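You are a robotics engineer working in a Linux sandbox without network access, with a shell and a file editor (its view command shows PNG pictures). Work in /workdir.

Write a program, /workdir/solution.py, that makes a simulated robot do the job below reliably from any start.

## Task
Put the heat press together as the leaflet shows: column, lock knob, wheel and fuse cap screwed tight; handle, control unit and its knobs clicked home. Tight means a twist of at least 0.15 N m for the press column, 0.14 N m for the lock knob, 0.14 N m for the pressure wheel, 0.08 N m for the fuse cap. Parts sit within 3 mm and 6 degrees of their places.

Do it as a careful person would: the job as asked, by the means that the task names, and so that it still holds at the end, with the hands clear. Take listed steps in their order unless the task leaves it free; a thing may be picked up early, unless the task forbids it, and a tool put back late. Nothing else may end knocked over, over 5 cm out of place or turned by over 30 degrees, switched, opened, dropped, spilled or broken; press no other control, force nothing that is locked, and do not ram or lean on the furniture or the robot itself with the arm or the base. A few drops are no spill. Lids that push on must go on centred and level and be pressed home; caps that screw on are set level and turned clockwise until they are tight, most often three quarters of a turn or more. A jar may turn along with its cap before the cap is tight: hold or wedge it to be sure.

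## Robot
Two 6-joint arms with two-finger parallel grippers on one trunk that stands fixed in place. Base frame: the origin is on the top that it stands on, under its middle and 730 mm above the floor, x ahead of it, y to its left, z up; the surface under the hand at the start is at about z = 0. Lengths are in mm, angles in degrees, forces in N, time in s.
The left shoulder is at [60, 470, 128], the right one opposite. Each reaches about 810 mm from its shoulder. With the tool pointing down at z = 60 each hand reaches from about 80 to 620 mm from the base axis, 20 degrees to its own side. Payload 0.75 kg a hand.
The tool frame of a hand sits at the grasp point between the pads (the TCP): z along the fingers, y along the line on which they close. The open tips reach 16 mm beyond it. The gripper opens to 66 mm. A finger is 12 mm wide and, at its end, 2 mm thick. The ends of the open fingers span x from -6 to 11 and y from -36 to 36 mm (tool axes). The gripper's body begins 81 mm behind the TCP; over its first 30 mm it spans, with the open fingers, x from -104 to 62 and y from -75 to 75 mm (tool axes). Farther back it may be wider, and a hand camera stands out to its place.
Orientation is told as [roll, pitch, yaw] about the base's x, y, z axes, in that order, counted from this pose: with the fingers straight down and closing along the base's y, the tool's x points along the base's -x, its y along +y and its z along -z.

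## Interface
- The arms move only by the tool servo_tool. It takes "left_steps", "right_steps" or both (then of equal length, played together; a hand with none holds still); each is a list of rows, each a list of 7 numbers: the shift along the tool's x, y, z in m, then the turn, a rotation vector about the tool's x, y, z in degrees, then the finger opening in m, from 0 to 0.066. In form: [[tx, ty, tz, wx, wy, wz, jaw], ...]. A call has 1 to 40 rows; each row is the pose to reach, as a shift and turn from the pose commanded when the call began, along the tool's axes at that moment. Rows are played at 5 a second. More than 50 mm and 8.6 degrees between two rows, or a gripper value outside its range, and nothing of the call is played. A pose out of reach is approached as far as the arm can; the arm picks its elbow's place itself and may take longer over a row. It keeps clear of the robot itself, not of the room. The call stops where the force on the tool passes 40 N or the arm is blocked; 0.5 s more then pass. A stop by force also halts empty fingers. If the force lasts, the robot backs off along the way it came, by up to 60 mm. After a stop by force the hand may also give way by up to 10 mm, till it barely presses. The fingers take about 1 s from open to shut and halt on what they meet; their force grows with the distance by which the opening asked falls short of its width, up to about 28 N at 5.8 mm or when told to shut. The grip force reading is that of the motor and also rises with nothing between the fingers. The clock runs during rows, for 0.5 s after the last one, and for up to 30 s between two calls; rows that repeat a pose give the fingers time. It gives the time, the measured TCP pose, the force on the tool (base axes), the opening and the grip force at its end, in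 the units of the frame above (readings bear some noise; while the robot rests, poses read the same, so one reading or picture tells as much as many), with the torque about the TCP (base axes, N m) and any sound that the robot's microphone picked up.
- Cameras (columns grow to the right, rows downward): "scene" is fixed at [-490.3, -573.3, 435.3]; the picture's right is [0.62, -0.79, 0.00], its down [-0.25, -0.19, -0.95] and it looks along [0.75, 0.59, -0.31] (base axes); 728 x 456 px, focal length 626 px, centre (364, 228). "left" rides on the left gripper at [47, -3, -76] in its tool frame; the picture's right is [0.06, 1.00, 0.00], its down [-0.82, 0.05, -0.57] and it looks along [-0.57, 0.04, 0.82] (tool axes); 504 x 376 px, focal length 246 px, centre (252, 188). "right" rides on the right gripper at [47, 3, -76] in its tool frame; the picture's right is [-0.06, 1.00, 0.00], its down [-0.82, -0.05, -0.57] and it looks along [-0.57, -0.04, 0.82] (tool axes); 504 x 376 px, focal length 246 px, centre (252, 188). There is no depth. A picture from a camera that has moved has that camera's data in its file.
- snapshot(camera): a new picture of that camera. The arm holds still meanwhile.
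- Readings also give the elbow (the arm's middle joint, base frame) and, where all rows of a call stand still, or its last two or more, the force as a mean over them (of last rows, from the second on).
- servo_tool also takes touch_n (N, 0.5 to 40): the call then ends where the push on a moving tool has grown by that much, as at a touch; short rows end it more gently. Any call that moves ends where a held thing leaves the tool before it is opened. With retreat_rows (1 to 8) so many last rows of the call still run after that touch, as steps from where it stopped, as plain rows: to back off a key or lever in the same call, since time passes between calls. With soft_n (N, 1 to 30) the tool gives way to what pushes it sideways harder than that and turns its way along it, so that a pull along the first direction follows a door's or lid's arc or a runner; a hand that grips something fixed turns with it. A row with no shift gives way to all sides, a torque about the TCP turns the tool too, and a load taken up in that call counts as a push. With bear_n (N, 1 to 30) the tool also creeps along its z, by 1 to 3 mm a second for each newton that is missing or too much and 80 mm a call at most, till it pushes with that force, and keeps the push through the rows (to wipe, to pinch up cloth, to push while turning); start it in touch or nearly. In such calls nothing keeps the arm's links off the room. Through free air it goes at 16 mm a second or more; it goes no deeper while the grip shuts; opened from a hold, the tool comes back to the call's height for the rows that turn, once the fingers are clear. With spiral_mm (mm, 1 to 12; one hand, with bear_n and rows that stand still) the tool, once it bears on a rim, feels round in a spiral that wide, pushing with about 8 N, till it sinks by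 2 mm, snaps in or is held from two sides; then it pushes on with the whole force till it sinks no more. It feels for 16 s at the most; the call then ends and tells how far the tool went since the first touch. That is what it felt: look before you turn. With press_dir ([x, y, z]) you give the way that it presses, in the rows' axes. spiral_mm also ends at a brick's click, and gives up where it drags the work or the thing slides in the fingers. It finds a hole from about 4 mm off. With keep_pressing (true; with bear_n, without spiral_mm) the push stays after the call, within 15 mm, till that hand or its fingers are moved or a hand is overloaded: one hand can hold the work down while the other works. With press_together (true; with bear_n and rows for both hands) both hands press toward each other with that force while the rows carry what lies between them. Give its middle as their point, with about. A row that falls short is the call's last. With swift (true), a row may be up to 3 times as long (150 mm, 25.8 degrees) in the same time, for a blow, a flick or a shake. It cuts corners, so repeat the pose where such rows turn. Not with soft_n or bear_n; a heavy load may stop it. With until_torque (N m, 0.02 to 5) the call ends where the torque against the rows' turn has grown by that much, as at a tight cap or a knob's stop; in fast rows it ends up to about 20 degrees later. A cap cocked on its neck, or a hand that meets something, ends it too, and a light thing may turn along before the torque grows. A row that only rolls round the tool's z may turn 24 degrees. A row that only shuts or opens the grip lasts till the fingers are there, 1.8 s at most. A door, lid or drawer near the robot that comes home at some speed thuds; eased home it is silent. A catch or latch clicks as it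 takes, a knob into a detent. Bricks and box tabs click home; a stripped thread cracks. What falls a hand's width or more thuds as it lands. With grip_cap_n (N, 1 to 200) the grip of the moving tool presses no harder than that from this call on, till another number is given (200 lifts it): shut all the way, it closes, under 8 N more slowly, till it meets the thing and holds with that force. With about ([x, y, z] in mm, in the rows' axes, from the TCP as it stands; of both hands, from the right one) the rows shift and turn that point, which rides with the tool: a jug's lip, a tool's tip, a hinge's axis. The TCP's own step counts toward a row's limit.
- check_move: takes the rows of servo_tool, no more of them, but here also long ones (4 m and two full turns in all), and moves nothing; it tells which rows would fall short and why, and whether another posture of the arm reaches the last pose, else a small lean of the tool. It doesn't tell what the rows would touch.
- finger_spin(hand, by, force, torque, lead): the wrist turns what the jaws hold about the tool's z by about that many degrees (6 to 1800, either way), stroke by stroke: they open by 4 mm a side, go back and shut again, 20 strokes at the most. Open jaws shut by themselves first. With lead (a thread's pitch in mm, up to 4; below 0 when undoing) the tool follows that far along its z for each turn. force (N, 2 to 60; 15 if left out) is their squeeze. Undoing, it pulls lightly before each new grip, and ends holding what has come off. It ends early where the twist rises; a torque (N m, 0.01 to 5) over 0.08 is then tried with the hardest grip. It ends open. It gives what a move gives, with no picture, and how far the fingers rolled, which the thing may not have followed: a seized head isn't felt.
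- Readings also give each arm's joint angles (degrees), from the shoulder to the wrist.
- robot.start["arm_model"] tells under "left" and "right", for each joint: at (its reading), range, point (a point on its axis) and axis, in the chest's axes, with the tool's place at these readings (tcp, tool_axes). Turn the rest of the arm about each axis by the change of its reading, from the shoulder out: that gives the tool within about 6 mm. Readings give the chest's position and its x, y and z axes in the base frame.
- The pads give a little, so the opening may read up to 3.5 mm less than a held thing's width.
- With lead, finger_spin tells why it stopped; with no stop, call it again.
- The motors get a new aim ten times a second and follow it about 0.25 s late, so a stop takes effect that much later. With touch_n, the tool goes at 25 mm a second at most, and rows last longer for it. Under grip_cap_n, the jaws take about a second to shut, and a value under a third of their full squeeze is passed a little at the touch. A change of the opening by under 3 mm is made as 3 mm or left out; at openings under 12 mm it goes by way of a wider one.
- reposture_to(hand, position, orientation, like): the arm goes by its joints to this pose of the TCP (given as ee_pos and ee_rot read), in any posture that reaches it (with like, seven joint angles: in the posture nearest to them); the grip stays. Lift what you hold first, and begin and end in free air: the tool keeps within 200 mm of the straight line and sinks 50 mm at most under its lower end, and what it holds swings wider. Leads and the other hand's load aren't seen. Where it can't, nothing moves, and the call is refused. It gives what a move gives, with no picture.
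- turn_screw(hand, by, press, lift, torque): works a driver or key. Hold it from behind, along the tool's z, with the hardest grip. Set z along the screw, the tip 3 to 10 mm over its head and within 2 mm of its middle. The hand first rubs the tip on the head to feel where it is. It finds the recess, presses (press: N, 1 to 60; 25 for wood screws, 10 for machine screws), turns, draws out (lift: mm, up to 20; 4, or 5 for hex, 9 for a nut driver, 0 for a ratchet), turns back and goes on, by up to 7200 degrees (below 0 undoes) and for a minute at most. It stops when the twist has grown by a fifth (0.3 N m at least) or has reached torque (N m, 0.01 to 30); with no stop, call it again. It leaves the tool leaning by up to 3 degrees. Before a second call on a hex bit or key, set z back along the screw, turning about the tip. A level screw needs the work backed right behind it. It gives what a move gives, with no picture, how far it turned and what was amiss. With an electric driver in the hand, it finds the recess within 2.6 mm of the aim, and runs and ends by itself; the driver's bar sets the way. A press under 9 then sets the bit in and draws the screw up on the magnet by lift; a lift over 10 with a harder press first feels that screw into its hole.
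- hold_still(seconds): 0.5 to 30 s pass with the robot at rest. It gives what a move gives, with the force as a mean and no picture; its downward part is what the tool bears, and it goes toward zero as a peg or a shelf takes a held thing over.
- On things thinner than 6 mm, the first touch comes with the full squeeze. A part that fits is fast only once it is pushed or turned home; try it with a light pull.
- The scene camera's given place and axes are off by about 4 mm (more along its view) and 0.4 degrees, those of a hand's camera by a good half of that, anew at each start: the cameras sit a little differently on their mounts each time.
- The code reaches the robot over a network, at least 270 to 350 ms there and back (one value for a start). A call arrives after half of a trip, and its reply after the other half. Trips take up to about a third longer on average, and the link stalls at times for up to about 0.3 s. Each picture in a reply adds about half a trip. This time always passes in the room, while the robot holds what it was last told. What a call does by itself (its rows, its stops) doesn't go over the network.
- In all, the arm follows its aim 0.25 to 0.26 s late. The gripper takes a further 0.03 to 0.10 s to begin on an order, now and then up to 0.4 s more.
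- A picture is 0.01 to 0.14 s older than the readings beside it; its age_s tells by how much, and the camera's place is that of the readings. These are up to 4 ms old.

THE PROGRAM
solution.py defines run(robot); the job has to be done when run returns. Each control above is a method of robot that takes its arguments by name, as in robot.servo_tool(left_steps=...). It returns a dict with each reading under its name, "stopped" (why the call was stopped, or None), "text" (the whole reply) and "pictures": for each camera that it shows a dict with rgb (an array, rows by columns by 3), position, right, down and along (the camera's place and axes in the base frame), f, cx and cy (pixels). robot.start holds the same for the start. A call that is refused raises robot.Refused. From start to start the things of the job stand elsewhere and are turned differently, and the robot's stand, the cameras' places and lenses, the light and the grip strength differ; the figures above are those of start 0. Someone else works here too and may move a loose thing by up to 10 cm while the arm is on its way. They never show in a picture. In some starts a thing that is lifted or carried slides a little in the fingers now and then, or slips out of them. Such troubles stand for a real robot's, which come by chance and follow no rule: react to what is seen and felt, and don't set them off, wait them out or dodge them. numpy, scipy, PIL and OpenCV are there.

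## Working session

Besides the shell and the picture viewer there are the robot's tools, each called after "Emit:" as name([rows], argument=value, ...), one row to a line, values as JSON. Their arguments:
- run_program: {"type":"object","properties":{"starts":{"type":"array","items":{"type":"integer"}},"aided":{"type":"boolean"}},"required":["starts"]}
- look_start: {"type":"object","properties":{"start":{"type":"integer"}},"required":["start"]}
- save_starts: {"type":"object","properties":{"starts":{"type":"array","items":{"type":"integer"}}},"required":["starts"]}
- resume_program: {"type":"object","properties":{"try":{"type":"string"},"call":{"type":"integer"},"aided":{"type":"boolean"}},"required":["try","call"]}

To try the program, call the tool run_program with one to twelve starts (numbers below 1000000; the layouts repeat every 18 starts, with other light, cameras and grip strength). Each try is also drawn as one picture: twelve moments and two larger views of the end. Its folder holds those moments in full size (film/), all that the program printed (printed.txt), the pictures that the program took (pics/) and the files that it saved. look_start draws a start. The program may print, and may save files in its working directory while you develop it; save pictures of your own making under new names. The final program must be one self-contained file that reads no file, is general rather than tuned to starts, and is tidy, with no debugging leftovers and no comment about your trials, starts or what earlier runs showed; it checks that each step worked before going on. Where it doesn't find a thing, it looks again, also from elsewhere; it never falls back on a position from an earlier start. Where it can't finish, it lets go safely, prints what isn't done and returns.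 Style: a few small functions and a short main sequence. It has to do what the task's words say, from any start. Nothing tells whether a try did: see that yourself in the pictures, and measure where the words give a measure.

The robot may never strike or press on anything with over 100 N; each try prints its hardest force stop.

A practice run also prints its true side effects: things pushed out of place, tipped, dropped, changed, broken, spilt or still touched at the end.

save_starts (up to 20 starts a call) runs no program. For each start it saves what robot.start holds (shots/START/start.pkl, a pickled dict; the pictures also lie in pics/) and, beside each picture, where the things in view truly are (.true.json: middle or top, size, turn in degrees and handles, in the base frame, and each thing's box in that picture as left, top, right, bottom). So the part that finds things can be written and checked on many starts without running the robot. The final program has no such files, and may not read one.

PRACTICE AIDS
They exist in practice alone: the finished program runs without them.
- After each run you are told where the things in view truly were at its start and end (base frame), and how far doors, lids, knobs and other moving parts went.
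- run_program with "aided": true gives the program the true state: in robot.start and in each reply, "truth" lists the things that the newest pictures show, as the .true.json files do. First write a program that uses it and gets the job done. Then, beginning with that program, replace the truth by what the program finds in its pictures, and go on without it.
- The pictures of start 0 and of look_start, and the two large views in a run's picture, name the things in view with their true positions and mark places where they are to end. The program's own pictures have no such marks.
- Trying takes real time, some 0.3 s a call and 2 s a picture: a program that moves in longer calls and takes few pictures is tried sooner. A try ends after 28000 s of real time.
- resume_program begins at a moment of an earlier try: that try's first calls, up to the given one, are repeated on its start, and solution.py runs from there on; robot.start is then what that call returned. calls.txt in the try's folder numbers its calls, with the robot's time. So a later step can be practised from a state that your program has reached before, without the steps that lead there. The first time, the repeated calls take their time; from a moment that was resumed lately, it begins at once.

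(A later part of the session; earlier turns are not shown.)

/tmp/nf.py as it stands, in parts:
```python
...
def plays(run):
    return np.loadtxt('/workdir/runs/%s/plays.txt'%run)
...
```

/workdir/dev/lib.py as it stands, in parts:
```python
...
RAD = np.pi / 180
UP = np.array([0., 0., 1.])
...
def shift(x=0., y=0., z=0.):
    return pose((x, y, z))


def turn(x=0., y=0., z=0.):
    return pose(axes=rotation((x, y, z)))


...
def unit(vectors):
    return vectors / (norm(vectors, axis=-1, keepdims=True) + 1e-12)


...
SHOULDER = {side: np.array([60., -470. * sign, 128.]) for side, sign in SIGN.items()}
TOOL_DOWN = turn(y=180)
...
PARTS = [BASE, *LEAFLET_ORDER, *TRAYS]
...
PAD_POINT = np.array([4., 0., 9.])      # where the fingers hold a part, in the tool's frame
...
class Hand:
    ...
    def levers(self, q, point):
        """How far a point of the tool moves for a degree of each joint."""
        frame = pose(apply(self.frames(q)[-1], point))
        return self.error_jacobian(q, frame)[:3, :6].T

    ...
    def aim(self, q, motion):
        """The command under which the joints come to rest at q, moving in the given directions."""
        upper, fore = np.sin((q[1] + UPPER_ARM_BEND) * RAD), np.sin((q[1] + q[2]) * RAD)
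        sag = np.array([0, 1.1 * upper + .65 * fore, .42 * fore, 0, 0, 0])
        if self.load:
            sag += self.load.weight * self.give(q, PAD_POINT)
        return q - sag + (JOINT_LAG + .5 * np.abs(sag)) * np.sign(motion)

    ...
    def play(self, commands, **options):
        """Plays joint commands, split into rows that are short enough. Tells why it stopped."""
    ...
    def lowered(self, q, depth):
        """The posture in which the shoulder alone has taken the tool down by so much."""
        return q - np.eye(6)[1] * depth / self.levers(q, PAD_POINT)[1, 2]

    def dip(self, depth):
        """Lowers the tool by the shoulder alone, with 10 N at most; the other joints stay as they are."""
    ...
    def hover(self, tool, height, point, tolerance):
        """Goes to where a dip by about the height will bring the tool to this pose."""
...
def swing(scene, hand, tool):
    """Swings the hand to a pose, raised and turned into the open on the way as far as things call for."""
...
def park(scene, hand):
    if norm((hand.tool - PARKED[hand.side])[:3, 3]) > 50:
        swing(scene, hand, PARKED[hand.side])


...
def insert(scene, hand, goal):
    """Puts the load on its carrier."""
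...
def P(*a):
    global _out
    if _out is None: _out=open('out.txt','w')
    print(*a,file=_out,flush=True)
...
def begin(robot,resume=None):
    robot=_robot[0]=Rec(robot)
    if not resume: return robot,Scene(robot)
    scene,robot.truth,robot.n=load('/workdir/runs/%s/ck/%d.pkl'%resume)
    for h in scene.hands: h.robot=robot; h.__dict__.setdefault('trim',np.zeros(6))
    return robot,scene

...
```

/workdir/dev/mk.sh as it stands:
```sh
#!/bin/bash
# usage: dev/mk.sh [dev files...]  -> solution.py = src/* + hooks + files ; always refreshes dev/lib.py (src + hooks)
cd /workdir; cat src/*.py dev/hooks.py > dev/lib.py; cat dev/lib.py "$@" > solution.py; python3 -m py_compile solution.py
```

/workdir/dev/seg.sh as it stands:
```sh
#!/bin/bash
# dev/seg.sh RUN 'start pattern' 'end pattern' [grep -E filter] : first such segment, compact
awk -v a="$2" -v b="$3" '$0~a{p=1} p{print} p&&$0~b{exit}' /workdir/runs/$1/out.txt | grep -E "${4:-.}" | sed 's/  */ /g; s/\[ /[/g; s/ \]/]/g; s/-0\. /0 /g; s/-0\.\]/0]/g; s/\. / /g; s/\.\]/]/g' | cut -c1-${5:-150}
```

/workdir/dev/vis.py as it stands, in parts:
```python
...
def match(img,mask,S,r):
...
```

```bash
cd /workdir && cat > dev/pecks.py <<'E'
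import sys,re,glob
for d in sorted(sum((glob.glob('/workdir/runs/%s*'%a) for a in sys.argv[1:]),[])):
    o=[];cur=None
    for l in open(d+'/out.txt'):
        if l.startswith('#####'):
            m=re.match(r'##### (.*) (left|right) cost (\d+) lean (\d+) (.*)',l); w=m[1].split(); cur=[w[0] if w[-1]=='knob' else w[-1],m[4],0,'' if m[5]=='True' else '>']; o.append(cur)
        elif 'peck' in l: cur[2]+=1
        elif 'TROUBLE' in l and cur: cur[3]+='!'
        elif l.startswith('   press ') and cur: cur[3]+='p'
        elif 'SLID' in l: cur[3]+='s'
    print(d.split('/')[-1],' '.join('%s%s:%s%s'%(n[:4],'/'+le if le!='0' else '',p or '',x) for n,le,p,x in o))
E
python3 dev/pecks.py 031 032; dev/seg.sh 032_start19 '##### press arm' 'TROUBLE' 'load|peck|dipped|###|settle|heard|travel|see (heat|base)' 150 | head -40
```

```text
031_start1 colu:1 tube/10:1 plat:1 pad:1s head:1 spri:1s arm:9 whee/40:1 lock/40:1s rod/50:4!!!!
031_start14 colu:1s tube:4s plat:1 pad:! pad:1s head/10:! head/10:1 spri/10:1s arm:1 whee:1 lock/10:1 rod/20:1 grip/50:2 unit:>!s unit:>!s unit:>!s unit:>!s
031_start17 colu:1s tube:1 plat:1 pad:1s head/10:2s spri/10:20s! spri/10:5s arm:20ssssssssss whee/10:1s lock/40:! lock/40:1 rod/30:1 grip/50:2s unit:>s unit:! unit/40:> unit:1 fuse:> fuse/60:! fuse:1!!!
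031_start2 colu:1 tube:1 plat:1 pad:1s head/10:1 spri/10:18s arm:20sssss!s arm/20:20ss!s arm:20sssss!s arm:20sssss!s
032_start10 colu/10:1 tube/10:1 plat/10:1 pad/10:6! pad/10:1! pad/10:2! pad/10:1! pad/10:1!
032_start19 colu:1 tube/10:3s plat:1s pad:1 head:1 spri:1 arm:8! arm:8! arm:8! arm:8! arm:8!
032_start20 colu:1s tube:1 plat:1 pad:1 head/10:1 spri/10:1 arm:2 whee/10:1 lock/20:1 rod/20:1 grip/50:1 unit:> unit:! unit:! unit:! unit:1 fuse/40:2!!
032_start32 colu:1 tube:1 plat:1ss pad:1 head/10:1 spri/10:1 arm:2 whee:1 lock/10:! lock/10:! lock/10:! lock/10:! lock/10:1 rod/20:12!! rod/80:! rod/80:! rod/70:!
032_start35 colu:1s tube:1 plat:2ss pad:1 head/10:1 spri/10:1 arm:8! arm:8! arm:8! arm:8s!s arm:8ss!
032_start4 colu/20:1s tube/60:1 plat:7sssss! plat:! plat:! plat:! plat:!
##### press arm left cost 10 lean 0 True
 settle 1.7 1.1
 settle 1.1 0.8
 367 load press arm q0.97 n242 d[0.3 -0.4 0.1 0 -0.1 0.1] err [1.8 0.7 0.9] tilt 0/0.3
 369 load press arm q0.98 n222 d[0.1 0 0 -0.1 0 0] err [2 1.6 0.2] tilt 0/0.6
 369 see base q0.98 n162 d[0.3 0 -0.5 0 0.1 0] err [0.9 0.7 -0.6] tilt 0/0.2
 369 see heater head q0.84 n24 d[-0.6 0.1 0.4 0 0 0] err [1.7 0.9 0] tilt 0/0.4
 settle 1.7 0.6 0.4 0.4 1.0 1.4 0.6 1.0
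 380 load press arm q0.97 n200 d[0 0 0 -0.1 0 0] err [1.2 2 0.7] tilt 2/2.3
 dipped to 36.2/37.2 [0.65 -1.32 36.2]
 382 load press arm q0.97 n201 d[0 0 0 -0.1 0 0] err [1.1 2.2 0.7] tilt 0/0.2
 peck 0 stuck at 32.1 [-0.08 -1.69 31.85] [13.2 -12.3 -0.4]
 383 load press arm q0.98 n201 d[0 0 0 0 0 0] err [1 2.2 0.7] tilt 0/0.2
 383 see base q0.98 n198 d[0.4 -0.1 -0.1 0 0.1 0] err [0.7 0.7 -0.6] tilt 0/0.2
 383 see heater head q0.83 n35 d[-0.1 0 0 0 0 0] err [1.7 0.9 0] tilt 0/0.4
 settle 2.1 0.2
 387 load press arm q0.97 n201 d[0 0 0 0 0 0] err [1.5 2.4 0.5] tilt 2/2.1
 dipped to 23.6/22.2 [1.06 -1.08 23.63]
 389 load press arm q0.96 n217 d[1.6 0.1 0.3 0 -6.3 -0.1] err [1.3 1.6 0.5] tilt 6/6.5
 peck 0 stuck at 27.0 [2.03 -0.78 20.78] [-2.1 5.5 14.6]
 392 load press arm q0.96 n224 d[-0.1 0 0.1 -0.1 0 0] err [1.5 1.7 0.4] tilt 7/6.8
 392 see base q0.99 n197 d[-0.1 0.1 -0.4 0 0.2 0] err [0.7 0.7 -0.6] tilt 0/0.2
 392 see heater head q0.43 n36 d[-0.2 0.1 0.8 0 0 0] err [-0.3 1.9 0] tilt 0/0.4
 settle 1.8 1.0 0.8 0.9 0.4 0.2
 400 load press arm q0.96 n220 d[-0.1 0 0 0 0 0] err [1.9 1.3 0.4] tilt 2/2.5
 dipped to 22.4/23.2 [1.67 -0.86 22.39]
 402 load press arm q0.85 n235 d[1.3 0 0 0.2 -6.1 -0.2] err [1.4 1.6 0.8] tilt 6/6.1
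 peck 1 stuck at 26.8 [2.16 -0.71 21.02] [2.3 -1.4 12.8]
 405 load press arm q0.86 n234 d[-0.1 0 0 0.1 -0.2 0] err [1.8 1.6 0.4] tilt 7/6.7
 405 see base q0.98 n213 d[-0.2 0 -0.1 0 0.2 0] err [0.7 0.7 -0.6] tilt 0/0.2
 405 see heater head q0.23 n55 d[0 -0.2 -0.1 0 0 0] err [-0.3 1.9 0] tilt 0/0.4
 settle 1.9 0.7 1.1 0.3
 411 load press arm q0.92 n240 d[-0.1 0 0 0 0 0] err [1.3 1.1 0.9] tilt 3/2.5
 dipped to 22.7/23.0 [1.79 -1.25 22.74]
 413 load press arm q0.80 n250 d[1.4 0.1 0 0.3 -6.3 -0.1] err [1.5 1.6 0.7] tilt 6/5.9
 peck 2 stuck at 26.5 [2.37 -0.69 20.99] [-1.3 1.8 10.3]
 417 load press arm q0.80 n253 d[-0.1 0.1 0 0.1 -0.3 0] err [1.6 1.4 0.9] tilt 7/6.6
 417 see base q1.00 n221 d[0.3 0 0.1 0 0.1 0] err [0.7 0.7 -0.6] tilt 0/0.1
 417 see heater head q0.09 n92 d[-0.2 0.2 -0.3 0 0 0] err [-1.3 1.9 0] tilt 0/0.4
 settle 2.3 0.7 0.8 1.3 1.2 0.9 0.8 0.9
```

```bash
cd /workdir && awk '/^def lower/,/^def set_down/' src_bak_ctx6/h_work.py; awk '/def seat/,/def miss/' src_bak_ctx6/f_scene.py; dev/seg.sh 031_start2 '##### press arm' 'TROUBLE' 'load|peck|dipped|###|settle|heard|travel' 150 | head -24;  dev/seg.sh 032_start32 '##### press arm' 'seated' 'load|peck|dipped|###|settle|heard|travel|see (heat|base)' 150 | head -20
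```

```text
def lower(hand, goal, start):
    """Lowers the load to a pose from a height above it, and tells how far above it stuck."""
    def height():
        return (hand.tool @ hand.grasp - goal)[2, 3]

    hand.hover(shift(z=start) @ goal @ inverse(hand.grasp), 6, hand.grasp[:3, 3], .35)
    wanted, slack = max(start - 6, -4), 3
    hand.dip(height() - wanted)
    while height() < wanted + slack and wanted > -4:
        wanted, slack = max(wanted - 8, -4), 5
        hand.line(shift(z=wanted) @ goal @ inverse(hand.grasp), pace=3)
    return height()


def insert(scene, hand, goal):
    """Puts the load on its carrier, feeling round the sighted place till it goes down."""
    part, start = hand.load, hand.load.entry - hand.load.rest
    from_seat = inverse(scene.seat(part)) @ goal
    travel(scene, hand, shift(z=start + 18) @ goal @ inverse(hand.grasp))
    for attempt in range(20):
        view = hand.look()
        sight_load(scene, hand, view)
        for guide in (BASE, COLUMN, HEAD) if part is ARM else dict.fromkeys((BASE, part.carrier)):
            scene.sight(view, guide)
        aside = pose(rotation(137.5 * attempt * UP)[0] * .55 * attempt ** .5)
        start = lower(hand, aside @ scene.seat(part) @ from_seat, start)
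        P("   peck", attempt, "stuck at %.1f" % start, (hand.tool @ hand.grasp - scene.seat(part))[:3, 3], hand.force)  #D
        if start < 2:
            return
        hand.dip(-6)
    raise Trouble(f"the {part.name} does not go into its place")


def set_down(scene, hand, goal):
    def seat(self, part):
        """Where a part belongs, going by where the parts that carry it are now."""
        frame = self.poses[part.carrier] @ part.seat
        place, along = frame[:3, 3], frame[:3, 0]
        if part is ARM:
            column, post = (apply(self.poses[each], each.top - 15 * UP) for each in (COLUMN, HEAD))
            place, along = np.r_[(column + post)[:2] / 2, place[2]], column - post
        return pose(place) @ turn(z=heading(along))

    def miss(self, part):
##### press arm left cost 8 lean 0 True
 573 load press arm q0.93 n248 d[0.6 0.4 -0.4 0.2 0.1 0] err [-1.6 5.9 0.1] tilt 0/0.1
 575 load press arm q0.96 n248 d[0 0 -0.2 -0.1 0.3 0] err [-1.4 5.6 -0.3] tilt 1/0.5
 577 load press arm q0.94 n201 d[0 0 -0.1 -0.1 0 0] err [1.2 4.4 0.3] tilt 1/0.5
 settle 2.5 1.0 0.5 0.6 0.5 1.8 1.4 0.6
 peck 0 stuck at 24.2 [0.51 -1.54 24.17] [8.5 -17 4.9]
 597 load press arm q0.94 n199 d[0.3 0 0 0.1 -1.4 0] err [0.6 4.6 0.3] tilt 1/0.7
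 settle 1.4 0.6 1.0 0.7 0.0
 peck 1 stuck at 19.9 [-0.2 -1.86 19.93] [6.6 -15.1 7.1]
 610 load press arm q0.97 n199 d[1 0 0.1 -0.1 -5.9 -0.1] err [0.1 4.9 0.7] tilt 4/4.0
 settle 1.1 0.5 0.9 0.5 0.7 0.9 0.7 0.1
 peck 2 stuck at 19.8 [0.26 -0.86 19.78] [-6.5 12.6 5.1]
 626 load press arm q0.96 n199 d[0.7 0 0.1 0 -4.3 0] err [0.4 5.4 0.1] tilt 4/4.1
 settle 2.1 1.8 1.0 0.9 0.2
 peck 3 stuck at 18.8 [1.06 -2.12 18.76] [-5.4 10.6 8.6]
 639 load press arm q0.97 n216 d[0.9 0.1 0 0.1 -5.2 0.1] err [0.3 5.3 1] tilt 5/5.2
 settle 2.5 0.2
 peck 4 stuck at 18.5 [0.9 -2.3 18.54] [-4 9.5 9.8]
 649 load press arm q0.89 n197 d[1.1 0 0 0 -5.9 0] err [-0.4 5.7 0.4] tilt 6/5.7
 settle 1.7 0.5 0.4 0.1
 peck 5 stuck at 18.2 [1.54 -2.48 18.19] [-3.1 6.8 12.5]
 662 load press arm q0.78 n206 d[1.1 0 -0.1 0.1 -5.7 0] err [-0.7 5.7 0.4] tilt 6/6.0
 settle 2.2 0.8 1.5 0.4 0.5 0.4 0.9 0.7
 peck 6 stuck at 19.0 [-0.1 -2.9 19.03] [-6.7 13.9 9.3]
##### press arm left cost 13 lean 0 True
 settle 0.9 0.9 0.5
 373 load press arm q0.91 n232 d[-0.4 -0.4 -0.1 -0.1 0.1 0.1] err [-9.6 2 0.8] tilt 1/1.0
 375 load press arm q0.91 n184 d[-0.2 0 -0.1 -0.1 0 0] err [-8.4 1.3 1.1] tilt 1/0.5
 375 see base q0.99 n244 d[-0.1 -0.6 -0.1 -0.1 0.1 0] err [-8.2 1.4 -0.3] tilt 0/0.1
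 375 see heater head q0.00 n0 d[0 0 0 0 0 0] err [-8.3 1.2 -1] tilt 0/0.2
 settle 1.9 1.0 1.2 1.3 0.2
 382 load press arm q0.90 n185 d[0 -0.1 0 -0.1 0 0] err [-8.8 2.2 1.2] tilt 4/3.9
 dipped to 35.0/37.2 [1.17 1.14 33.26]
 384 load press arm q0.91 n193 d[-0.1 0 0 -0.1 0 0] err [-8.4 2 0.9] tilt 1/0.6
 peck 0 stuck at 29.1 [1.62 0.11 28.61] [9.5 -21 1.4]
 385 load press arm q0.95 n195 d[-0.2 0 0 -0.1 -0.1 0] err [-8.4 1.9 1] tilt 1/0.7
 385 see base q0.99 n244 d[0.1 -0.1 -0.2 -0.1 0.1 0] err [-8.1 1.4 -0.3] tilt 0/0.1
 385 see heater head q0.60 n9 d[0 -0.1 0.1 0 0 0] err [-8.3 1.2 -1] tilt 0/0.2
 settle 0.9 0.6 0.4 0.5 0.6 0.6 1.0 0.5
 397 load press arm q0.92 n192 d[-0.1 0 0 0 -0.1 0] err [-8.7 1.5 1.2] tilt 4/4.0
 dipped to 17.0/22.2 [0.19 1.55 15.09]
 399 load press arm q0.91 n186 d[0 0 0 -0.1 0.1 0] err [-8.7 1.8 1.4] tilt 1/0.4
 401 load press arm q0.90 n184 d[0 0 0 -0.1 0 0] err [-8.4 1.9 1] tilt 0/0.2
 403 load press arm q0.91 n180 d[0.1 0 0 0 -0.4 0] err [-8.8 1.7 0.8] tilt 0/0.3
```

```bash
cd /workdir && cat dev/plays.py; python3 dev/plays.py 032_start19 370 412
```

```text
import sys; sys.path.insert(0,'/workdir/dev')
from lib import *
import glob
A=np.loadtxt(sorted(glob.glob('/workdir/runs/%s*/plays.txt'%sys.argv[1]))[0],ndmin=2)
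for a,b in zip(A,A[1:]):
    if int(sys.argv[2])<=b[0]<=int(sys.argv[3]):
        s='right' if b[1]>0 else 'left'; p=lambda q:joint_frames(s,q)[-1][:3,3]
        print(int(b[0]),'dq',(b[15:21]-a[15:21])[:5],'c-q',(b[9:15]-b[15:21])[:5],'dp',(p(b[15:21])-p(a[15:21])).round(1),'F',b[21:24],'q3 %.0f'%b[17])
370 dq [-0.96 -2.55  5.59  2.25 -5.87] c-q [-0.13 -3.24  0.47  0.16 -0.5 ] dp [-0.7  0.6 -8.5] F [ 12.6 -13.    1.6] q3 69
371 dq [ 0.08 -0.11 -0.2  -0.16  0.79] c-q [-0.07 -1.31 -0.37  0.14 -0.37] dp [-1.6  1.5  1.9] F [-4.5  2.9 -4.8] q3 69
372 dq [ 0.01  0.   -0.2  -0.2   0.09] c-q [-0.   -1.42 -0.38  0.17 -0.23] dp [0.7 0.2 1. ] F [-7.5  7.  -9.6] q3 69
373 dq [-0.02  0.02 -0.08  0.06  0.15] c-q [ 0.02 -1.43 -0.49  0.1  -0.16] dp [-0.2  0.1  0.3] F [-2.5  2.8 -5. ] q3 69
374 dq [ 0.01  0.02 -0.13  0.19 -0.15] c-q [-0.   -1.44 -0.45 -0.05  0.09] dp [ 0.2 -1.2  0.5] F [-0.9  0.  -4.9] q3 69
375 dq [ 0.01 -0.04 -0.1  -0.43  0.57] c-q [-0.01 -1.38 -0.47  0.37 -0.34] dp [-0.2  2.2  0.8] F [-7.8  6.6 -9.4] q3 69
376 dq [-0.08 -0.04 -0.07  0.53 -0.01] c-q [ 0.08 -1.37 -0.5  -0.19 -0.22] dp [-0.7 -1.   0.8] F [ -7.3   6.3 -10.1] q3 69
377 dq [ 0.03  0.11 -0.17 -0.03 -0.16] c-q [-0.03 -1.53 -0.4   0.02  0.03] dp [ 0.8 -1.  -0. ] F [-1.   0.  -5.9] q3 68
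378 dq [ 0.   -0.02  0.03 -0.27  0.31] c-q [ 0.   -1.39 -0.6   0.22 -0.1 ] dp [-0.2  1.5 -0. ] F [ 3.1 -2.7 -1. ] q3 68
379 dq [ 0.07  1.82 -0.04  0.05  0.02] c-q [-0.07 -0.6  -0.53  0.   -0.02] dp [  1.   -2.  -14.4] F [-9.2  8.7 -7.3] q3 68
381 dq [ 1.24  0.03  1.1  -2.48 -1.19] c-q [ 0.04 -2.88  0.15 -0.13 -0.48] dp [-0.8 -1.1 -6.1] F [ 13.2 -12.3  -0.4] q3 69
384 dq [-1.04 -2.15  3.12  2.52 -3.27] c-q [-0.42 -2.95  0.21  0.31 -0.65] dp [-1.6  1.   1.1] F [ 12.1 -12.5  -1.3] q3 73
385 dq [-0.04 -0.03 -0.   -0.5   0.02] c-q [ 0.04 -1.38 -0.57  0.02 -0.04] dp [1.4 1.5 0.2] F [-2.5  3.4 -6.7] q3 73
386 dq [ 0.02  0.93 -0.09 -0.06 -0.06] c-q [-0.02 -0.22 -0.49  0.1   0.06] dp [ 1.  -0.9 -7. ] F [-1.5  2.2  0.7] q3 73
388 dq [ 0.67  0.63  0.07 -1.94  0.2 ] c-q [ 0.41  0.09  0.48 -0.14 -0.93] dp [ 0.6  1.3 -5.5] F [-2.1  5.5 14.6] q3 73
390 dq [ 0.02 -0.08 -0.13 -0.12  0.05] c-q [ 0.09 -3.1  -0.6  -0.06 -0.18] dp [ 0.4 -0.   1.3] F [ 1.7 -2.1 -9. ] q3 72
391 dq [ 0.03 -0.51 -0.05  0.    0.07] c-q [ 0.05 -3.04 -0.55 -0.06 -0.25] dp [-0.5  0.1  4.4] F [ 4.8 -5.2 -7.3] q3 72
393 dq [ 1.24  1.66 -4.1  -2.6   4.82] c-q [ 0.33 -0.42 -1.07 -0.28  0.29] dp [-0.9 -0.4  8.5] F [-10.3  11.5  -8.1] q3 68
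394 dq [ 0.08  0.03 -0.3   0.46  0.05] c-q [-0.08 -1.49 -0.27 -0.13 -0.11] dp [-1.  -2.2  1.2] F [-4.2  3.9 -7.5] q3 68
395 dq [-0.03 -0.03 -0.21 -0.26  0.56] c-q [ 0.03 -1.43 -0.36 -0.04 -0.33] dp [0.  1.7 1.4] F [-2.7  3.5 -5.4] q3 68
396 dq [-0.02 -0.01 -0.05  0.12 -0.28] c-q [ 0.02 -1.44 -0.52 -0.09  0.18] dp [ 0.6 -1.   0.3] F [-5.1  5.9 -7.6] q3 68
397 dq [-0.03  0.04 -0.14  0.16  0.47] c-q [ 0.03 -1.5  -0.42 -0.21 -0.24] dp [-1.   0.6  0.4] F [-3.1  3.  -5. ] q3 68
398 dq [ 0.01 -0.01 -0.1   0.02 -0.03] c-q [-0.01 -1.44 -0.47 -0.15 -0.06] dp [ 0.2 -0.4  0.6] F [-3.4  3.8 -6.7] q3 67
399 dq [ 0.05  1.87 -0.2  -0.38  0.13] c-q [-0.05 -0.54 -0.37  0.25 -0.09] dp [  2.   -0.8 -14. ] F [-2.8  3.8 -2.3] q3 67
401 dq [ 1.04  0.09  0.78 -2.63 -0.51] c-q [ 0.37  0.04  0.4  -0.27 -0.77] dp [ 0.1  1.  -4. ] F [ 2.3 -1.4 12.8] q3 68
403 dq [ 0.07 -0.03 -0.42 -0.17  0.23] c-q [ 0.02 -3.13 -0.46 -0.24 -0.18] dp [ 0.5 -0.5  2.4] F [ 5.3 -8.5 -3.5] q3 68
404 dq [-0.   -0.47 -0.01 -0.09  0.05] c-q [ 0.02 -3.16 -0.45 -0.15 -0.23] dp [-0.1  0.6  3.9] F [ 4.  -5.7 -6.6] q3 68
406 dq [ 0.85  1.96 -4.33 -2.01  5.16] c-q [ 0.27 -0.47 -0.96 -0.43  0.28] dp [-0.7  0.6  8. ] F [-10.1  12.2  -9.3] q3 63
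407 dq [-0.05  0.01 -0.1   0.42  0.13] c-q [ 0.05 -1.51 -0.46 -0.25 -0.07] dp [-0.9 -0.6  0.3] F [-0.4  0.1 -3.4] q3 63
408 dq [ 0.02  0.06 -0.12  0.03 -0.22] c-q [-0.02 -1.57 -0.44 -0.19  0.21] dp [ 0.6 -1.1  0. ] F [-0.7  1.3 -5.5] q3 63
409 dq [-0.01 -0.06 -0.23  0.1   0.59] c-q [ 0.01 -1.45 -0.33 -0.34 -0.25] dp [-1.1  0.8  1.8] F [-8.4  9.2 -9.1] q3 63
410 dq [ 0.04  1.69 -0.28 -0.31  0.11] c-q [-0.04 -0.56 -0.28 -0.01 -0.02] dp [  1.9  -1.1 -12.1] F [ 0.5 -0.5  0.2] q3 63
412 dq [ 1.35  0.55  0.41 -3.18 -0.11] c-q [-0.03 -0.2   0.63  0.16 -0.86] dp [ 0.1 -0.1 -4.7] F [-1.3  1.8 10.3] q3 63
```

```bash
cd /workdir && cat > /tmp/hold.py <<'E'
import sys; sys.path.insert(0,'/workdir/dev')
from lib import *
import glob
rows=[]
for f in glob.glob('runs/03[12]*/plays.txt'):
    A=np.loadtxt(f,ndmin=2)
    for z,a,b in zip(A,A[1:],A[2:]):
        if a[1]==b[1]==z[1] and b[0]-a[0]==1 and a[0]-z[0]==1: rows.append(np.r_[b[2],a[15:21],b[15:21]-a[15:21],b[9:15]-a[15:21],b[9:15]-a[9:15],b[3:9]-b[9:15],a[9:15]-z[9:15],b[21:24]])
R=np.array(rows); ld=R[:,0]; q=R[:,1:7]; dq=R[:,7:13]; off=R[:,13:19]; dc=R[:,19:25]; pulse=R[:,25:31]; pdc=R[:,31:37]; F=R[:,37:]
up=np.sin((q[:,1]+11.23)*RAD); fo=np.sin((q[:,1]+q[:,2])*RAD)
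# settle calls after settle calls
m=(np.abs(dc[:,:3]).max(1)<.35)&(np.abs(pulse[:,3:5]).max(1)>.1)&(F[:,2]<6)
print(m.sum())
for l in sorted(set(ld[m])):
    k=m&(ld==l)
    print('%-14s n%3d'%(PARTS[int(l)].name,k.sum()),'dq mean',dq[k,:3].mean(0).round(3),'sd',dq[k,:3].std(0),'off',off[k,:3].mean(0),'up %.2f fo %.2f'%(up[k].mean(),fo[k].mean()),'Fz %.1f'%F[k,2].mean())
print('dips')
m=(np.abs(dc[:,[0,2,3,4]]).max(1)<.4)&(dq[:,1]>.4)&(F[:,2]<5)
for l in sorted(set(ld[m])):
    k=m&(ld==l)
    print('%-14s n%3d'%(PARTS[int(l)].name,k.sum()),'dq mean',dq[k,:5].mean(0).round(3),'sd',dq[k,:5].std(0))
for j in (0,2,3,4):
    X=np.c_[np.ones(m.sum()),dc[m,j]]; c=np.linalg.lstsq(X,dq[m,j],rcond=None)[0]; print(j,c,(dq[m,j]-X@c).std(),dc[m,j].std())
E
python3 /tmp/hold.py
```

```text
1483
base           n265 dq mean [-0.04 -0.05  0.03] sd [0.11 0.12 0.23] off [-0.05 -1.37 -0.23] up 0.49 fo 0.97 Fz -0.2
press column   n 52 dq mean [ 0. -0. -0.] sd [0.03 0.04 0.07] off [ 0.01 -1.43 -0.57] up 0.53 fo 0.99 Fz -3.7
spacer tube    n 52 dq mean [ 0.   -0.01 -0.  ] sd [0.03 0.04 0.08] off [ 0.   -1.29 -0.47] up 0.53 fo 0.99 Fz -0.9
lower platen   n 52 dq mean [-0.04 -0.01 -0.02] sd [0.07 0.04 0.13] off [ 0.   -1.53 -0.55] up 0.64 fo 0.95 Fz -3.3
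silicone pad   n 30 dq mean [ 0.   -0.02  0.01] sd [0.03 0.05 0.17] off [ 0.   -1.48 -0.45] up 0.71 fo 0.98 Fz -1.0
heater head    n 37 dq mean [-0.01 -0.    0.03] sd [0.03 0.06 0.14] off [ 0.01 -1.58 -0.59] up 0.64 fo 1.00 Fz -3.2
coil spring    n153 dq mean [-0.02 -0.01 -0.06] sd [0.04 0.04 0.14] off [ 0.   -1.37 -0.42] up 0.67 fo 0.99 Fz -1.2
press arm      n692 dq mean [-0.    0.   -0.06] sd [0.1  0.04 0.14] off [-0.   -1.22 -0.54] up 0.38 fo 0.90 Fz -3.8
pressure wheel n 23 dq mean [-0.01 -0.01 -0.  ] sd [0.04 0.07 0.22] off [ 0.   -1.24 -0.41] up 0.55 fo 0.98 Fz -1.1
lock knob      n  8 dq mean [-0.01 -0.01  0.02] sd [0.04 0.07 0.1 ] off [ 0.   -1.29 -0.42] up 0.59 fo 0.99 Fz 1.3
handle rod     n 73 dq mean [-0.02  0.01 -0.01] sd [0.04 0.05 0.11] off [ 0.   -1.32 -0.42] up 0.61 fo 0.99 Fz -1.5
handle grip    n 10 dq mean [ 0.02 -0.   -0.02] sd [0.06 0.02 0.06] off [ 0.   -1.03 -0.42] up 0.35 fo 0.99 Fz -1.6
control unit   n 24 dq mean [-0.01 -0.   -0.09] sd [0.03 0.06 0.13] off [ 0.   -1.62 -0.52] up 0.75 fo 0.97 Fz -3.7
fuse           n 12 dq mean [-0.04 -0.   -0.11] sd [0.04 0.07 0.31] off [ 0.   -1.51 -0.41] up 0.79 fo 0.99 Fz -0.0
dips
base           n103 dq mean [-0.03  0.67 -0.04  0.    0.05] sd [0.09 0.22 0.15 0.12 0.19]
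press column   n  7 dq mean [-0.05  1.03  0.   -0.06 -0.17] sd [0.05 0.21 0.08 0.13 0.19]
spacer tube    n 12 dq mean [-0.02  1.3  -0.06  0.01  0.03] sd [0.04 0.42 0.15 0.09 0.18]
lower platen   n 11 dq mean [ 0.03  1.07 -0.07  0.01 -0.01] sd [0.07 0.55 0.31 0.34 0.32]
silicone pad   n  6 dq mean [-0.01  1.09 -0.09  0.    0.07] sd [0.01 0.56 0.31 0.06 0.36]
heater head    n  6 dq mean [-0.06  0.92  0.06  0.15 -0.15] sd [0.07 0.32 0.26 0.1  0.17]
coil spring    n 40 dq mean [-0.03  1.09 -0.24  0.06  0.12] sd [0.04 0.41 0.23 0.07 0.2 ]
press arm      n120 dq mean [-0.02  1.3  -0.12  0.16  0.06] sd [0.1  0.83 0.25 0.33 0.22]
pressure wheel n  6 dq mean [-0.04  0.93  0.23  0.04 -0.17] sd [0.05 0.31 0.44 0.11 0.36]
lock knob      n  7 dq mean [-0.01  0.72  0.01 -0.03 -0.06] sd [0.06 0.13 0.14 0.07 0.24]
handle rod     n  7 dq mean [ 0.02  0.9  -0.26 -0.02  0.15] sd [0.06 0.51 0.38 0.17 0.17]
handle grip    n  2 dq mean [-0.05  0.73 -0.01  0.09 -0.05] sd [0.06 0.05 0.1  0.27 0.13]
control unit   n  7 dq mean [-0.01  1.05 -0.21  0.01 -0.01] sd [0.06 0.35 0.16 0.19 0.14]
fuse           n  3 dq mean [-0.12  1.12 -0.07  0.22 -0.09] sd [0.05 0.59 0.08 0.08 0.05]
0 [-0.02  0.29] 0.0813905591033415 0.06591007907533457
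2 [-0.08  0.51] 0.23193838998648822 0.1132430619133335
3 [0.06 0.54] 0.22531289940484925 0.12849583392433522
4 [0.03 0.28] 0.22252476293622955 0.13985609044440342
```

```bash
cd /workdir && cat > dev/e13.py <<'E'
def run(robot):
    robot,scene=begin(robot); h=scene.hands[0]; pt=PAD_POINT+UP*14; rng=np.random.default_rng(0)
    park(scene,h.other)
    tool=shift(330,110,165)@turn(z=30)@TOOL_DOWN; rad=unit((tool[:3,3]-SHOULDER['left'])*(1,1,0)); B=np.array([rad,np.cross(UP,rad),UP])
    swing(scene,h,shift(z=20)@tool)
    def hold_dip(depth,n,rest=2):
        goal=h.lowered(h.q,depth); c=[np.where(np.eye(6)[1],h.aim(q,depth),h.command) for q in np.linspace(h.q,goal,n)]; h.play(c+c[-1:]*rest)
    def ramp_dip(depth,n):
        goal=h.lowered(h.q,depth); c=list(np.linspace(h.command,np.where(np.eye(6)[1],h.aim(goal,depth),h.command),n)); h.play(c+c[-1:]*2)
    res={}
    for k in range(14):
        for name,f in (('reaim',lambda:h.dip(8)),('hold',lambda:hold_dip(8,6)),('ramp',lambda:ramp_dip(8,14)),('short',lambda:hold_dip(4,4)),('null',lambda:h.play([h.command]*6))):
            T=shift(*rng.normal(0,.7,2))@tool
            h.hover(T,6,pt,.35); q0=h.q.copy(); f(); d=h.q-q0
            lv=h.levers(q0,pt); e=(d*(1,0,1,1,1,1))@lv@B.T
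            res.setdefault(name,[]).append(np.r_[e[:2],(d@lv)[2],d[:5]])
            if name!='null': h.dip(-6)
    for n,v in res.items(): v=np.array(v); P('RES',n,'mean',v.mean(0),'sd',v.std(0))
E
dev/mk.sh dev/e13.py
```

```text
(no output)
```

Emit:
run_program(starts=[19,35], aided=true)

```text
start 19: the program ran to its end; ended at 989 s after 510 calls; force stops 0; side effects: none; picture: runs/033_start19/film.png
truly, at the start (base frame, mm): heat press base middle [341.0, 156.0, 25.0], turned 171.0 degrees; lower platen middle [232.0, 492.0, 15.0], turned -90.0 degrees; silicone pad middle [315.0, 492.0, 11.0], turned -90.0 degrees; heater head middle [400.0, 492.0, 54.0], turned -90.0 degrees; coil spring middle [273.0, 333.0, 18.0], turned -172.0 degrees; spacer tube middle [224.0, 369.0, 45.0], turned 98.0 degrees; press arm middle [475.0, 467.0, 18.0], turned 0.0 degrees; fuse middle [385.0, -235.0, 21.0], turned -90.0 degrees; press column middle [465.0, 348.0, 73.0], turned -90.0 degrees; lock knob middle [232.0, -220.0, 17.0], turned 75.0 degrees; pressure wheel middle [110.0, -244.0, 12.0], turned -7.0 degrees; handle rod middle [460.0, -235.0, 48.0], turned -90.0 degrees; handle grip middle [83.0, -60.0, 13.0], turned -151.0 degrees; control unit middle [405.0, -75.0, 34.0], turned -113.0 degrees; heat knob middle [290.0, -72.0, 13.0], turned 104.0 degrees; fuse cap middle [421.0, -257.0, 12.0], turned -13.0 degrees
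truly, at the end (base frame, mm): heat press base middle [341.0, 156.0, 25.0], turned 171.0 degrees; lower platen middle [232.0, 492.0, 15.0], turned -90.0 degrees; silicone pad middle [315.0, 492.0, 11.0], turned -90.0 degrees; heater head middle [400.0, 492.0, 54.0], turned -90.0 degrees; coil spring middle [273.0, 333.0, 18.0], turned -172.0 degrees; spacer tube middle [224.0, 369.0, 45.0], turned 98.0 degrees; press arm middle [475.0, 467.0, 18.0], turned 0.0 degrees; fuse middle [385.0, -235.0, 21.0], turned -90.0 degrees; press column middle [465.0, 348.0, 73.0], turned -90.0 degrees; lock knob middle [232.0, -220.0, 17.0], turned 75.0 degrees; pressure wheel middle [110.0, -244.0, 12.0], turned -7.0 degrees; handle rod middle [460.0, -235.0, 48.0], turned -90.0 degrees; handle grip middle [83.0, -60.0, 13.0], turned -151.0 degrees; control unit middle [405.0, -75.0, 34.0], turned -113.0 degrees; heat knob middle [290.0, -72.0, 13.0], turned 104.0 degrees; time knob middle [436.0, -154.0, 13.0], turned -68.0 degrees

start 35: the program ran to its end; ended at 959 s after 471 calls; force stops 0; side effects: none; picture: runs/033_start35/film.png
truly, at the start (base frame, mm): heat press base middle [362.0, 66.0, 25.0], turned 8.0 degrees; lower platen middle [232.0, 392.0, 15.0], turned -90.0 degrees; silicone pad middle [315.0, 392.0, 11.0], turned -90.0 degrees; heater head middle [392.0, 345.0, 54.0], turned -102.0 degrees; coil spring middle [122.0, 227.0, 13.0], turned 11.0 degrees; spacer tube middle [94.0, 321.0, 40.0], turned -161.0 degrees; press arm middle [475.0, 367.0, 18.0], turned 0.0 degrees; fuse middle [385.0, -335.0, 21.0], turned -90.0 degrees; press column middle [465.0, 248.0, 73.0], turned -90.0 degrees; lock knob middle [176.0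, -169.0, 14.0], turned -152.0 degrees; pressure wheel middle [161.0, -293.0, 12.0], turned 136.0 degrees; handle grip middle [245.0, -299.0, 18.0], turned -11.0 degrees; control unit middle [425.0, -175.0, 34.0], turned -90.0 degrees; heat knob middle [341.0, -148.0, 13.0], turned 99.0 degrees; time knob middle [415.0, -317.0, 13.0], turned 58.0 degrees; fuse cap middle [311.0, -289.0, 12.0], turned 1.0 degrees
truly, at the end (base frame, mm): heat press base middle [362.0, 66.0, 25.0], turned 8.0 degrees; lower platen middle [232.0, 392.0, 15.0], turned -90.0 degrees; silicone pad middle [315.0, 392.0, 11.0], turned -90.0 degrees; heater head middle [392.0, 345.0, 54.0], turned -102.0 degrees; coil spring middle [122.0, 227.0, 13.0], turned 11.0 degrees; spacer tube middle [94.0, 321.0, 40.0], turned -161.0 degrees; press arm middle [475.0, 367.0, 18.0], turned 0.0 degrees; fuse middle [385.0, -335.0, 21.0], turned -90.0 degrees; press column middle [465.0, 248.0, 73.0], turned -90.0 degrees; lock knob middle [176.0, -169.0, 14.0], turned -152.0 degrees; pressure wheel middle [161.0, -293.0, 12.0], turned 136.0 degrees; handle rod middle [460.0, -335.0, 48.0], turned -90.0 degrees; handle grip middle [245.0, -299.0, 18.0], turned -11.0 degrees; control unit middle [425.0, -175.0, 34.0], turned -90.0 degrees; heat knob middle [341.0, -148.0, 13.0], turned 99.0 degrees; time knob middle [415.0, -317.0, 13.0], turned 58.0 degrees
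```

```bash
cd /workdir; grep -h RES runs/033*/out.txt; grep -h settle runs/033*/out.txt | awk '{n[NF-1]++} END{for(k in n) print k,n[k]}' | sort -n | tr '\n' ';'
```

```text
RES reaim mean [ 0.52  0.21 -8.95  0.    1.15 -0.02 -0.06 -0.11] sd [0.36 0.35 0.95 0.03 0.14 0.12 0.08 0.1 ]
RES hold mean [ 0.5  -0.01 -8.52  0.    1.09 -0.01 -0.   -0.12] sd [0.52 0.41 1.27 0.03 0.18 0.15 0.1  0.2 ]
RES ramp mean [ 0.48 -0.05 -8.67  0.01  1.09  0.03 -0.   -0.15] sd [0.68 0.39 1.3  0.06 0.17 0.14 0.16 0.23]
RES short mean [ 0.83  0.15 -5.17  0.    0.66 -0.   -0.05 -0.21] sd [0.42 0.38 0.85 0.02 0.12 0.09 0.11 0.17]
RES null mean [ 0.13  0.02  0.14 -0.   -0.01 -0.02 -0.   -0.01] sd [0.16 0.08 0.22 0.01 0.03 0.06 0.02 0.05]
RES reaim mean [ 0.18  0.17 -8.69 -0.02  1.1   0.01 -0.01 -0.06] sd [0.52 0.17 0.84 0.03 0.11 0.05 0.03 0.12]
RES hold mean [ 0.19  0.1  -7.44 -0.02  0.93  0.03  0.01 -0.08] sd [0.4  0.36 1.22 0.02 0.16 0.08 0.09 0.16]
RES ramp mean [-0.11  0.34 -7.66 -0.02  0.94  0.06 -0.04 -0.04] sd [0.74 0.36 1.06 0.03 0.12 0.11 0.12 0.21]
RES short mean [-0.12  0.16 -4.5  -0.02  0.56  0.02  0.01  0.01] sd [0.47 0.31 1.05 0.03 0.13 0.1  0.09 0.15]
RES null mean [ 0.12  0.01  0.17 -0.   -0.02  0.    0.01 -0.04] sd [0.17 0.13 0.13 0.02 0.06 0.09 0.01 0.08]
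2 27;3 22;4 14;5 15;6 14;7 10;8 30;
```

```bash
cd /workdir; cat > dev/misses.py <<'E'
import sys,re,glob,numpy as np
np.set_printoptions(suppress=True,precision=1,linewidth=200)
D={}
for d in sorted(sum((glob.glob('/workdir/runs/%s*'%a) for a in sys.argv[1:]),[])):
    for l in open(d+'/out.txt'):
        m=re.match(r' *seated\? True \[(.*?)\] ([a-z ]+) \[.*TRUE miss \[(.*)\]',l)
        if m:
            e=np.array(m[1].split(),float); t=np.array(m[3].split(),float); D.setdefault(m[2],[]).append(np.r_[e[:2],e[2]-t[2],e[3:],t[2]])
for k,v in D.items(): v=np.array(v); print('%-15s %2d'%(k,len(v)),'med',np.median(v,0),'sd',v.std(0)[:6],'max',np.abs(v).max(0)[:6])
E
python3 dev/misses.py 030 031 032
```

```text
press column    25 med [-0.  -0.3 -0.4 -0.1  0.   0.   8.1] sd [0.3 0.5 0.8 0.2 0.2 0. ] max [1.  1.4 1.9 0.8 0.5 0. ]
spacer tube     12 med [ 0.6  0.1  0.2  0.  -0.1  0.  -0.1] sd [0.4 0.3 0.4 0.2 0.3 0. ] max [1.1 0.5 0.9 0.4 0.5 0. ]
lower platen    10 med [-0.2 -0.9  1.6 -0.7 -0.   0.2 -0.6] sd [1.2 0.6 1.5 0.4 0.7 0.2] max [4.  2.5 3.1 1.2 1.8 0.6]
silicone pad    13 med [-1.  -0.1 -0.3  0.1  0.3 -0.1  2. ] sd [1.2 0.4 1.5 1.1 0.5 0.8] max [2.6 0.7 2.5 2.2 0.8 2.8]
heater head      8 med [-0.5 -0.6  0.4  0.4  0.2  0.2  0. ] sd [0.6 0.9 0.5 0.6 0.7 0.2] max [1.2 1.6 1.2 1.4 1.5 0.7]
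coil spring      8 med [-0.5  0.6  0.7  0.6 -0.1  0.   0. ] sd [0.8 0.7 0.5 0.6 0.5 0. ] max [2.  2.1 1.5 1.  1.4 0. ]
press arm        5 med [ 0.7 -0.1  0.3 -0.  -0.2  0.   0.5] sd [0.1 0.3 0.3 0.3 0.3 0.3] max [0.8 0.5 0.9 0.4 0.5 0.6]
pressure wheel  10 med [ 0.1 -0.2 -0.4 -0.  -0.   0.   2.5] sd [0.2 0.5 0.6 0.3 0.2 0. ] max [0.4 0.7 1.4 0.6 0.4 0. ]
lock knob       10 med [-0.1  0.1 -1.6 -0.   0.   0.   3.2] sd [0.3 0.1 0.4 0.3 0.4 0. ] max [0.7 0.3 2.  0.9 0.8 0. ]
handle rod       4 med [-0.8  0.  -0.8  0.   0.2  0.  -0.5] sd [0.8 0.1 0.4 0.1 0.5 0. ] max [1.4 0.3 1.1 0.1 0.7 0. ]
handle grip      3 med [-1.2  0.4  1.2  0.2 -0.1  0.   0. ] sd [0.3 0.1 0.7 0.1 0.3 0. ] max [1.6 0.5 2.2 0.2 0.3 0. ]
control unit     2 med [-0.1  0.4  0.2  0.2  0.3  0.1  0. ] sd [0.1 0.  0.1 0.4 0.  0.2] max [0.2 0.4 0.3 0.6 0.3 0.4]
fuse             2 med [-2.4 -0.7 -2.3 -1.9  2.1  0.1 19.5] sd [3.  0.5 1.4 1.8 1.6 0.1] max [5.3 1.2 3.7 3.7 3.6 0.1]
```

```bash
cd /workdir && for s in 10 20 32; do dev/seg.sh 032_start$s '##### lower platen' 'seated' 'see lower|seated' 120 | tail -3; done; f=""; for s in 10 20 32; do n=$(grep "CHECKPOINT lower platen" runs/032_start$s/out.txt | awk '{print $NF}'); f="$f $(ls runs/032_start$s/o/*see_platen* | awk -F/ -v n=$n '{if (substr($NF,1,4)+0<=n) print}' | tail -2)"; done; python3 dev/mont.py $f -c 2
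```

```text
 240 see lower platen q0.44 n132 d[-1.3 -0.9 -0.8 0.4 0.1 0.1] err [-5.5 -2.1 -4.1] tilt 0/1.5
 242 see lower platen q0.85 n123 d[-1.3 -1.5 0.5 0.5 0.7 -0.1] err [-6.3 -1.4 -3.5] tilt 0/0.9
 seated? True [-0.59 -2.53 -3.68 -0.33 0.89 -0.15] lower platen [417.0, 24.0, 50.0] yaw -81.0 tilt 0 z [40.0, 59.0] TRUE
 224 see lower platen q0.85 n140 d[2 0.6 0.6 0.2 -0.5 0.3] err [0.2 4.4 0.6] tilt 0/0.1
 226 see lower platen q0.78 n144 d[0.4 -2.2 0.6 -1 0 0] err [0.3 4.1 1.2] tilt 0/1.1
 seated? True [-0.13 -1.03 1.03 -1.05 -0.07 0.23] lower platen [291.0, -10.0, 50.0] yaw 18.0 tilt 0 z [40.0, 59.0] TRUE 
 246 see lower platen q0.83 n143 d[0.9 -0.4 1.7 -0.2 0.8 0.4] err [-8.4 0.1 1.9] tilt 0/0.8
 249 see lower platen q0.91 n143 d[0.4 0 -0.2 -0.2 -0.2 0] err [-8.2 -0.2 1.7] tilt 0/0.8
 seated? True [-0.16 -1.13 1.5 -0.52 0.56 0.42] lower platen [290.0, -25.0, 50.0] yaw 3.0 tilt 0 z [40.0, 59.0] TRUE mis
```

View /workdir/view/m.png

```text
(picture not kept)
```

```bash
cd /workdir && ls runs/032_start10/pics | head -6; ls runs/032_start10/pics | wc -l; cat runs/032_start10/pics/$(ls runs/032_start10/pics | grep json | sed -n 20p) | head -c 700; echo; grep -c snapshot runs/032_start10/calls.txt; grep snapshot runs/032_start10/calls.txt | head -3; df -h /workdir | tail -1
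```

```text
000_left.json
000_left.png
000_right.json
000_right.png
000_scene.json
000_scene.png
196
{"position": [444.2, -0.2, 244.9], "right": [0.3284, -0.8734, -0.3597], "down": [-0.7075, -0.4797, 0.5191], "along": [-0.6259, 0.084, -0.7754], "f": 246.4, "cx": 252.0, "cy": 188.0, "age_s": 0.121}
95
5 9.7 s snapshot
7 12.9 s snapshot
9 16.5 s snapshot
/dev/vda        252G  3.5G   78G   5% /
```

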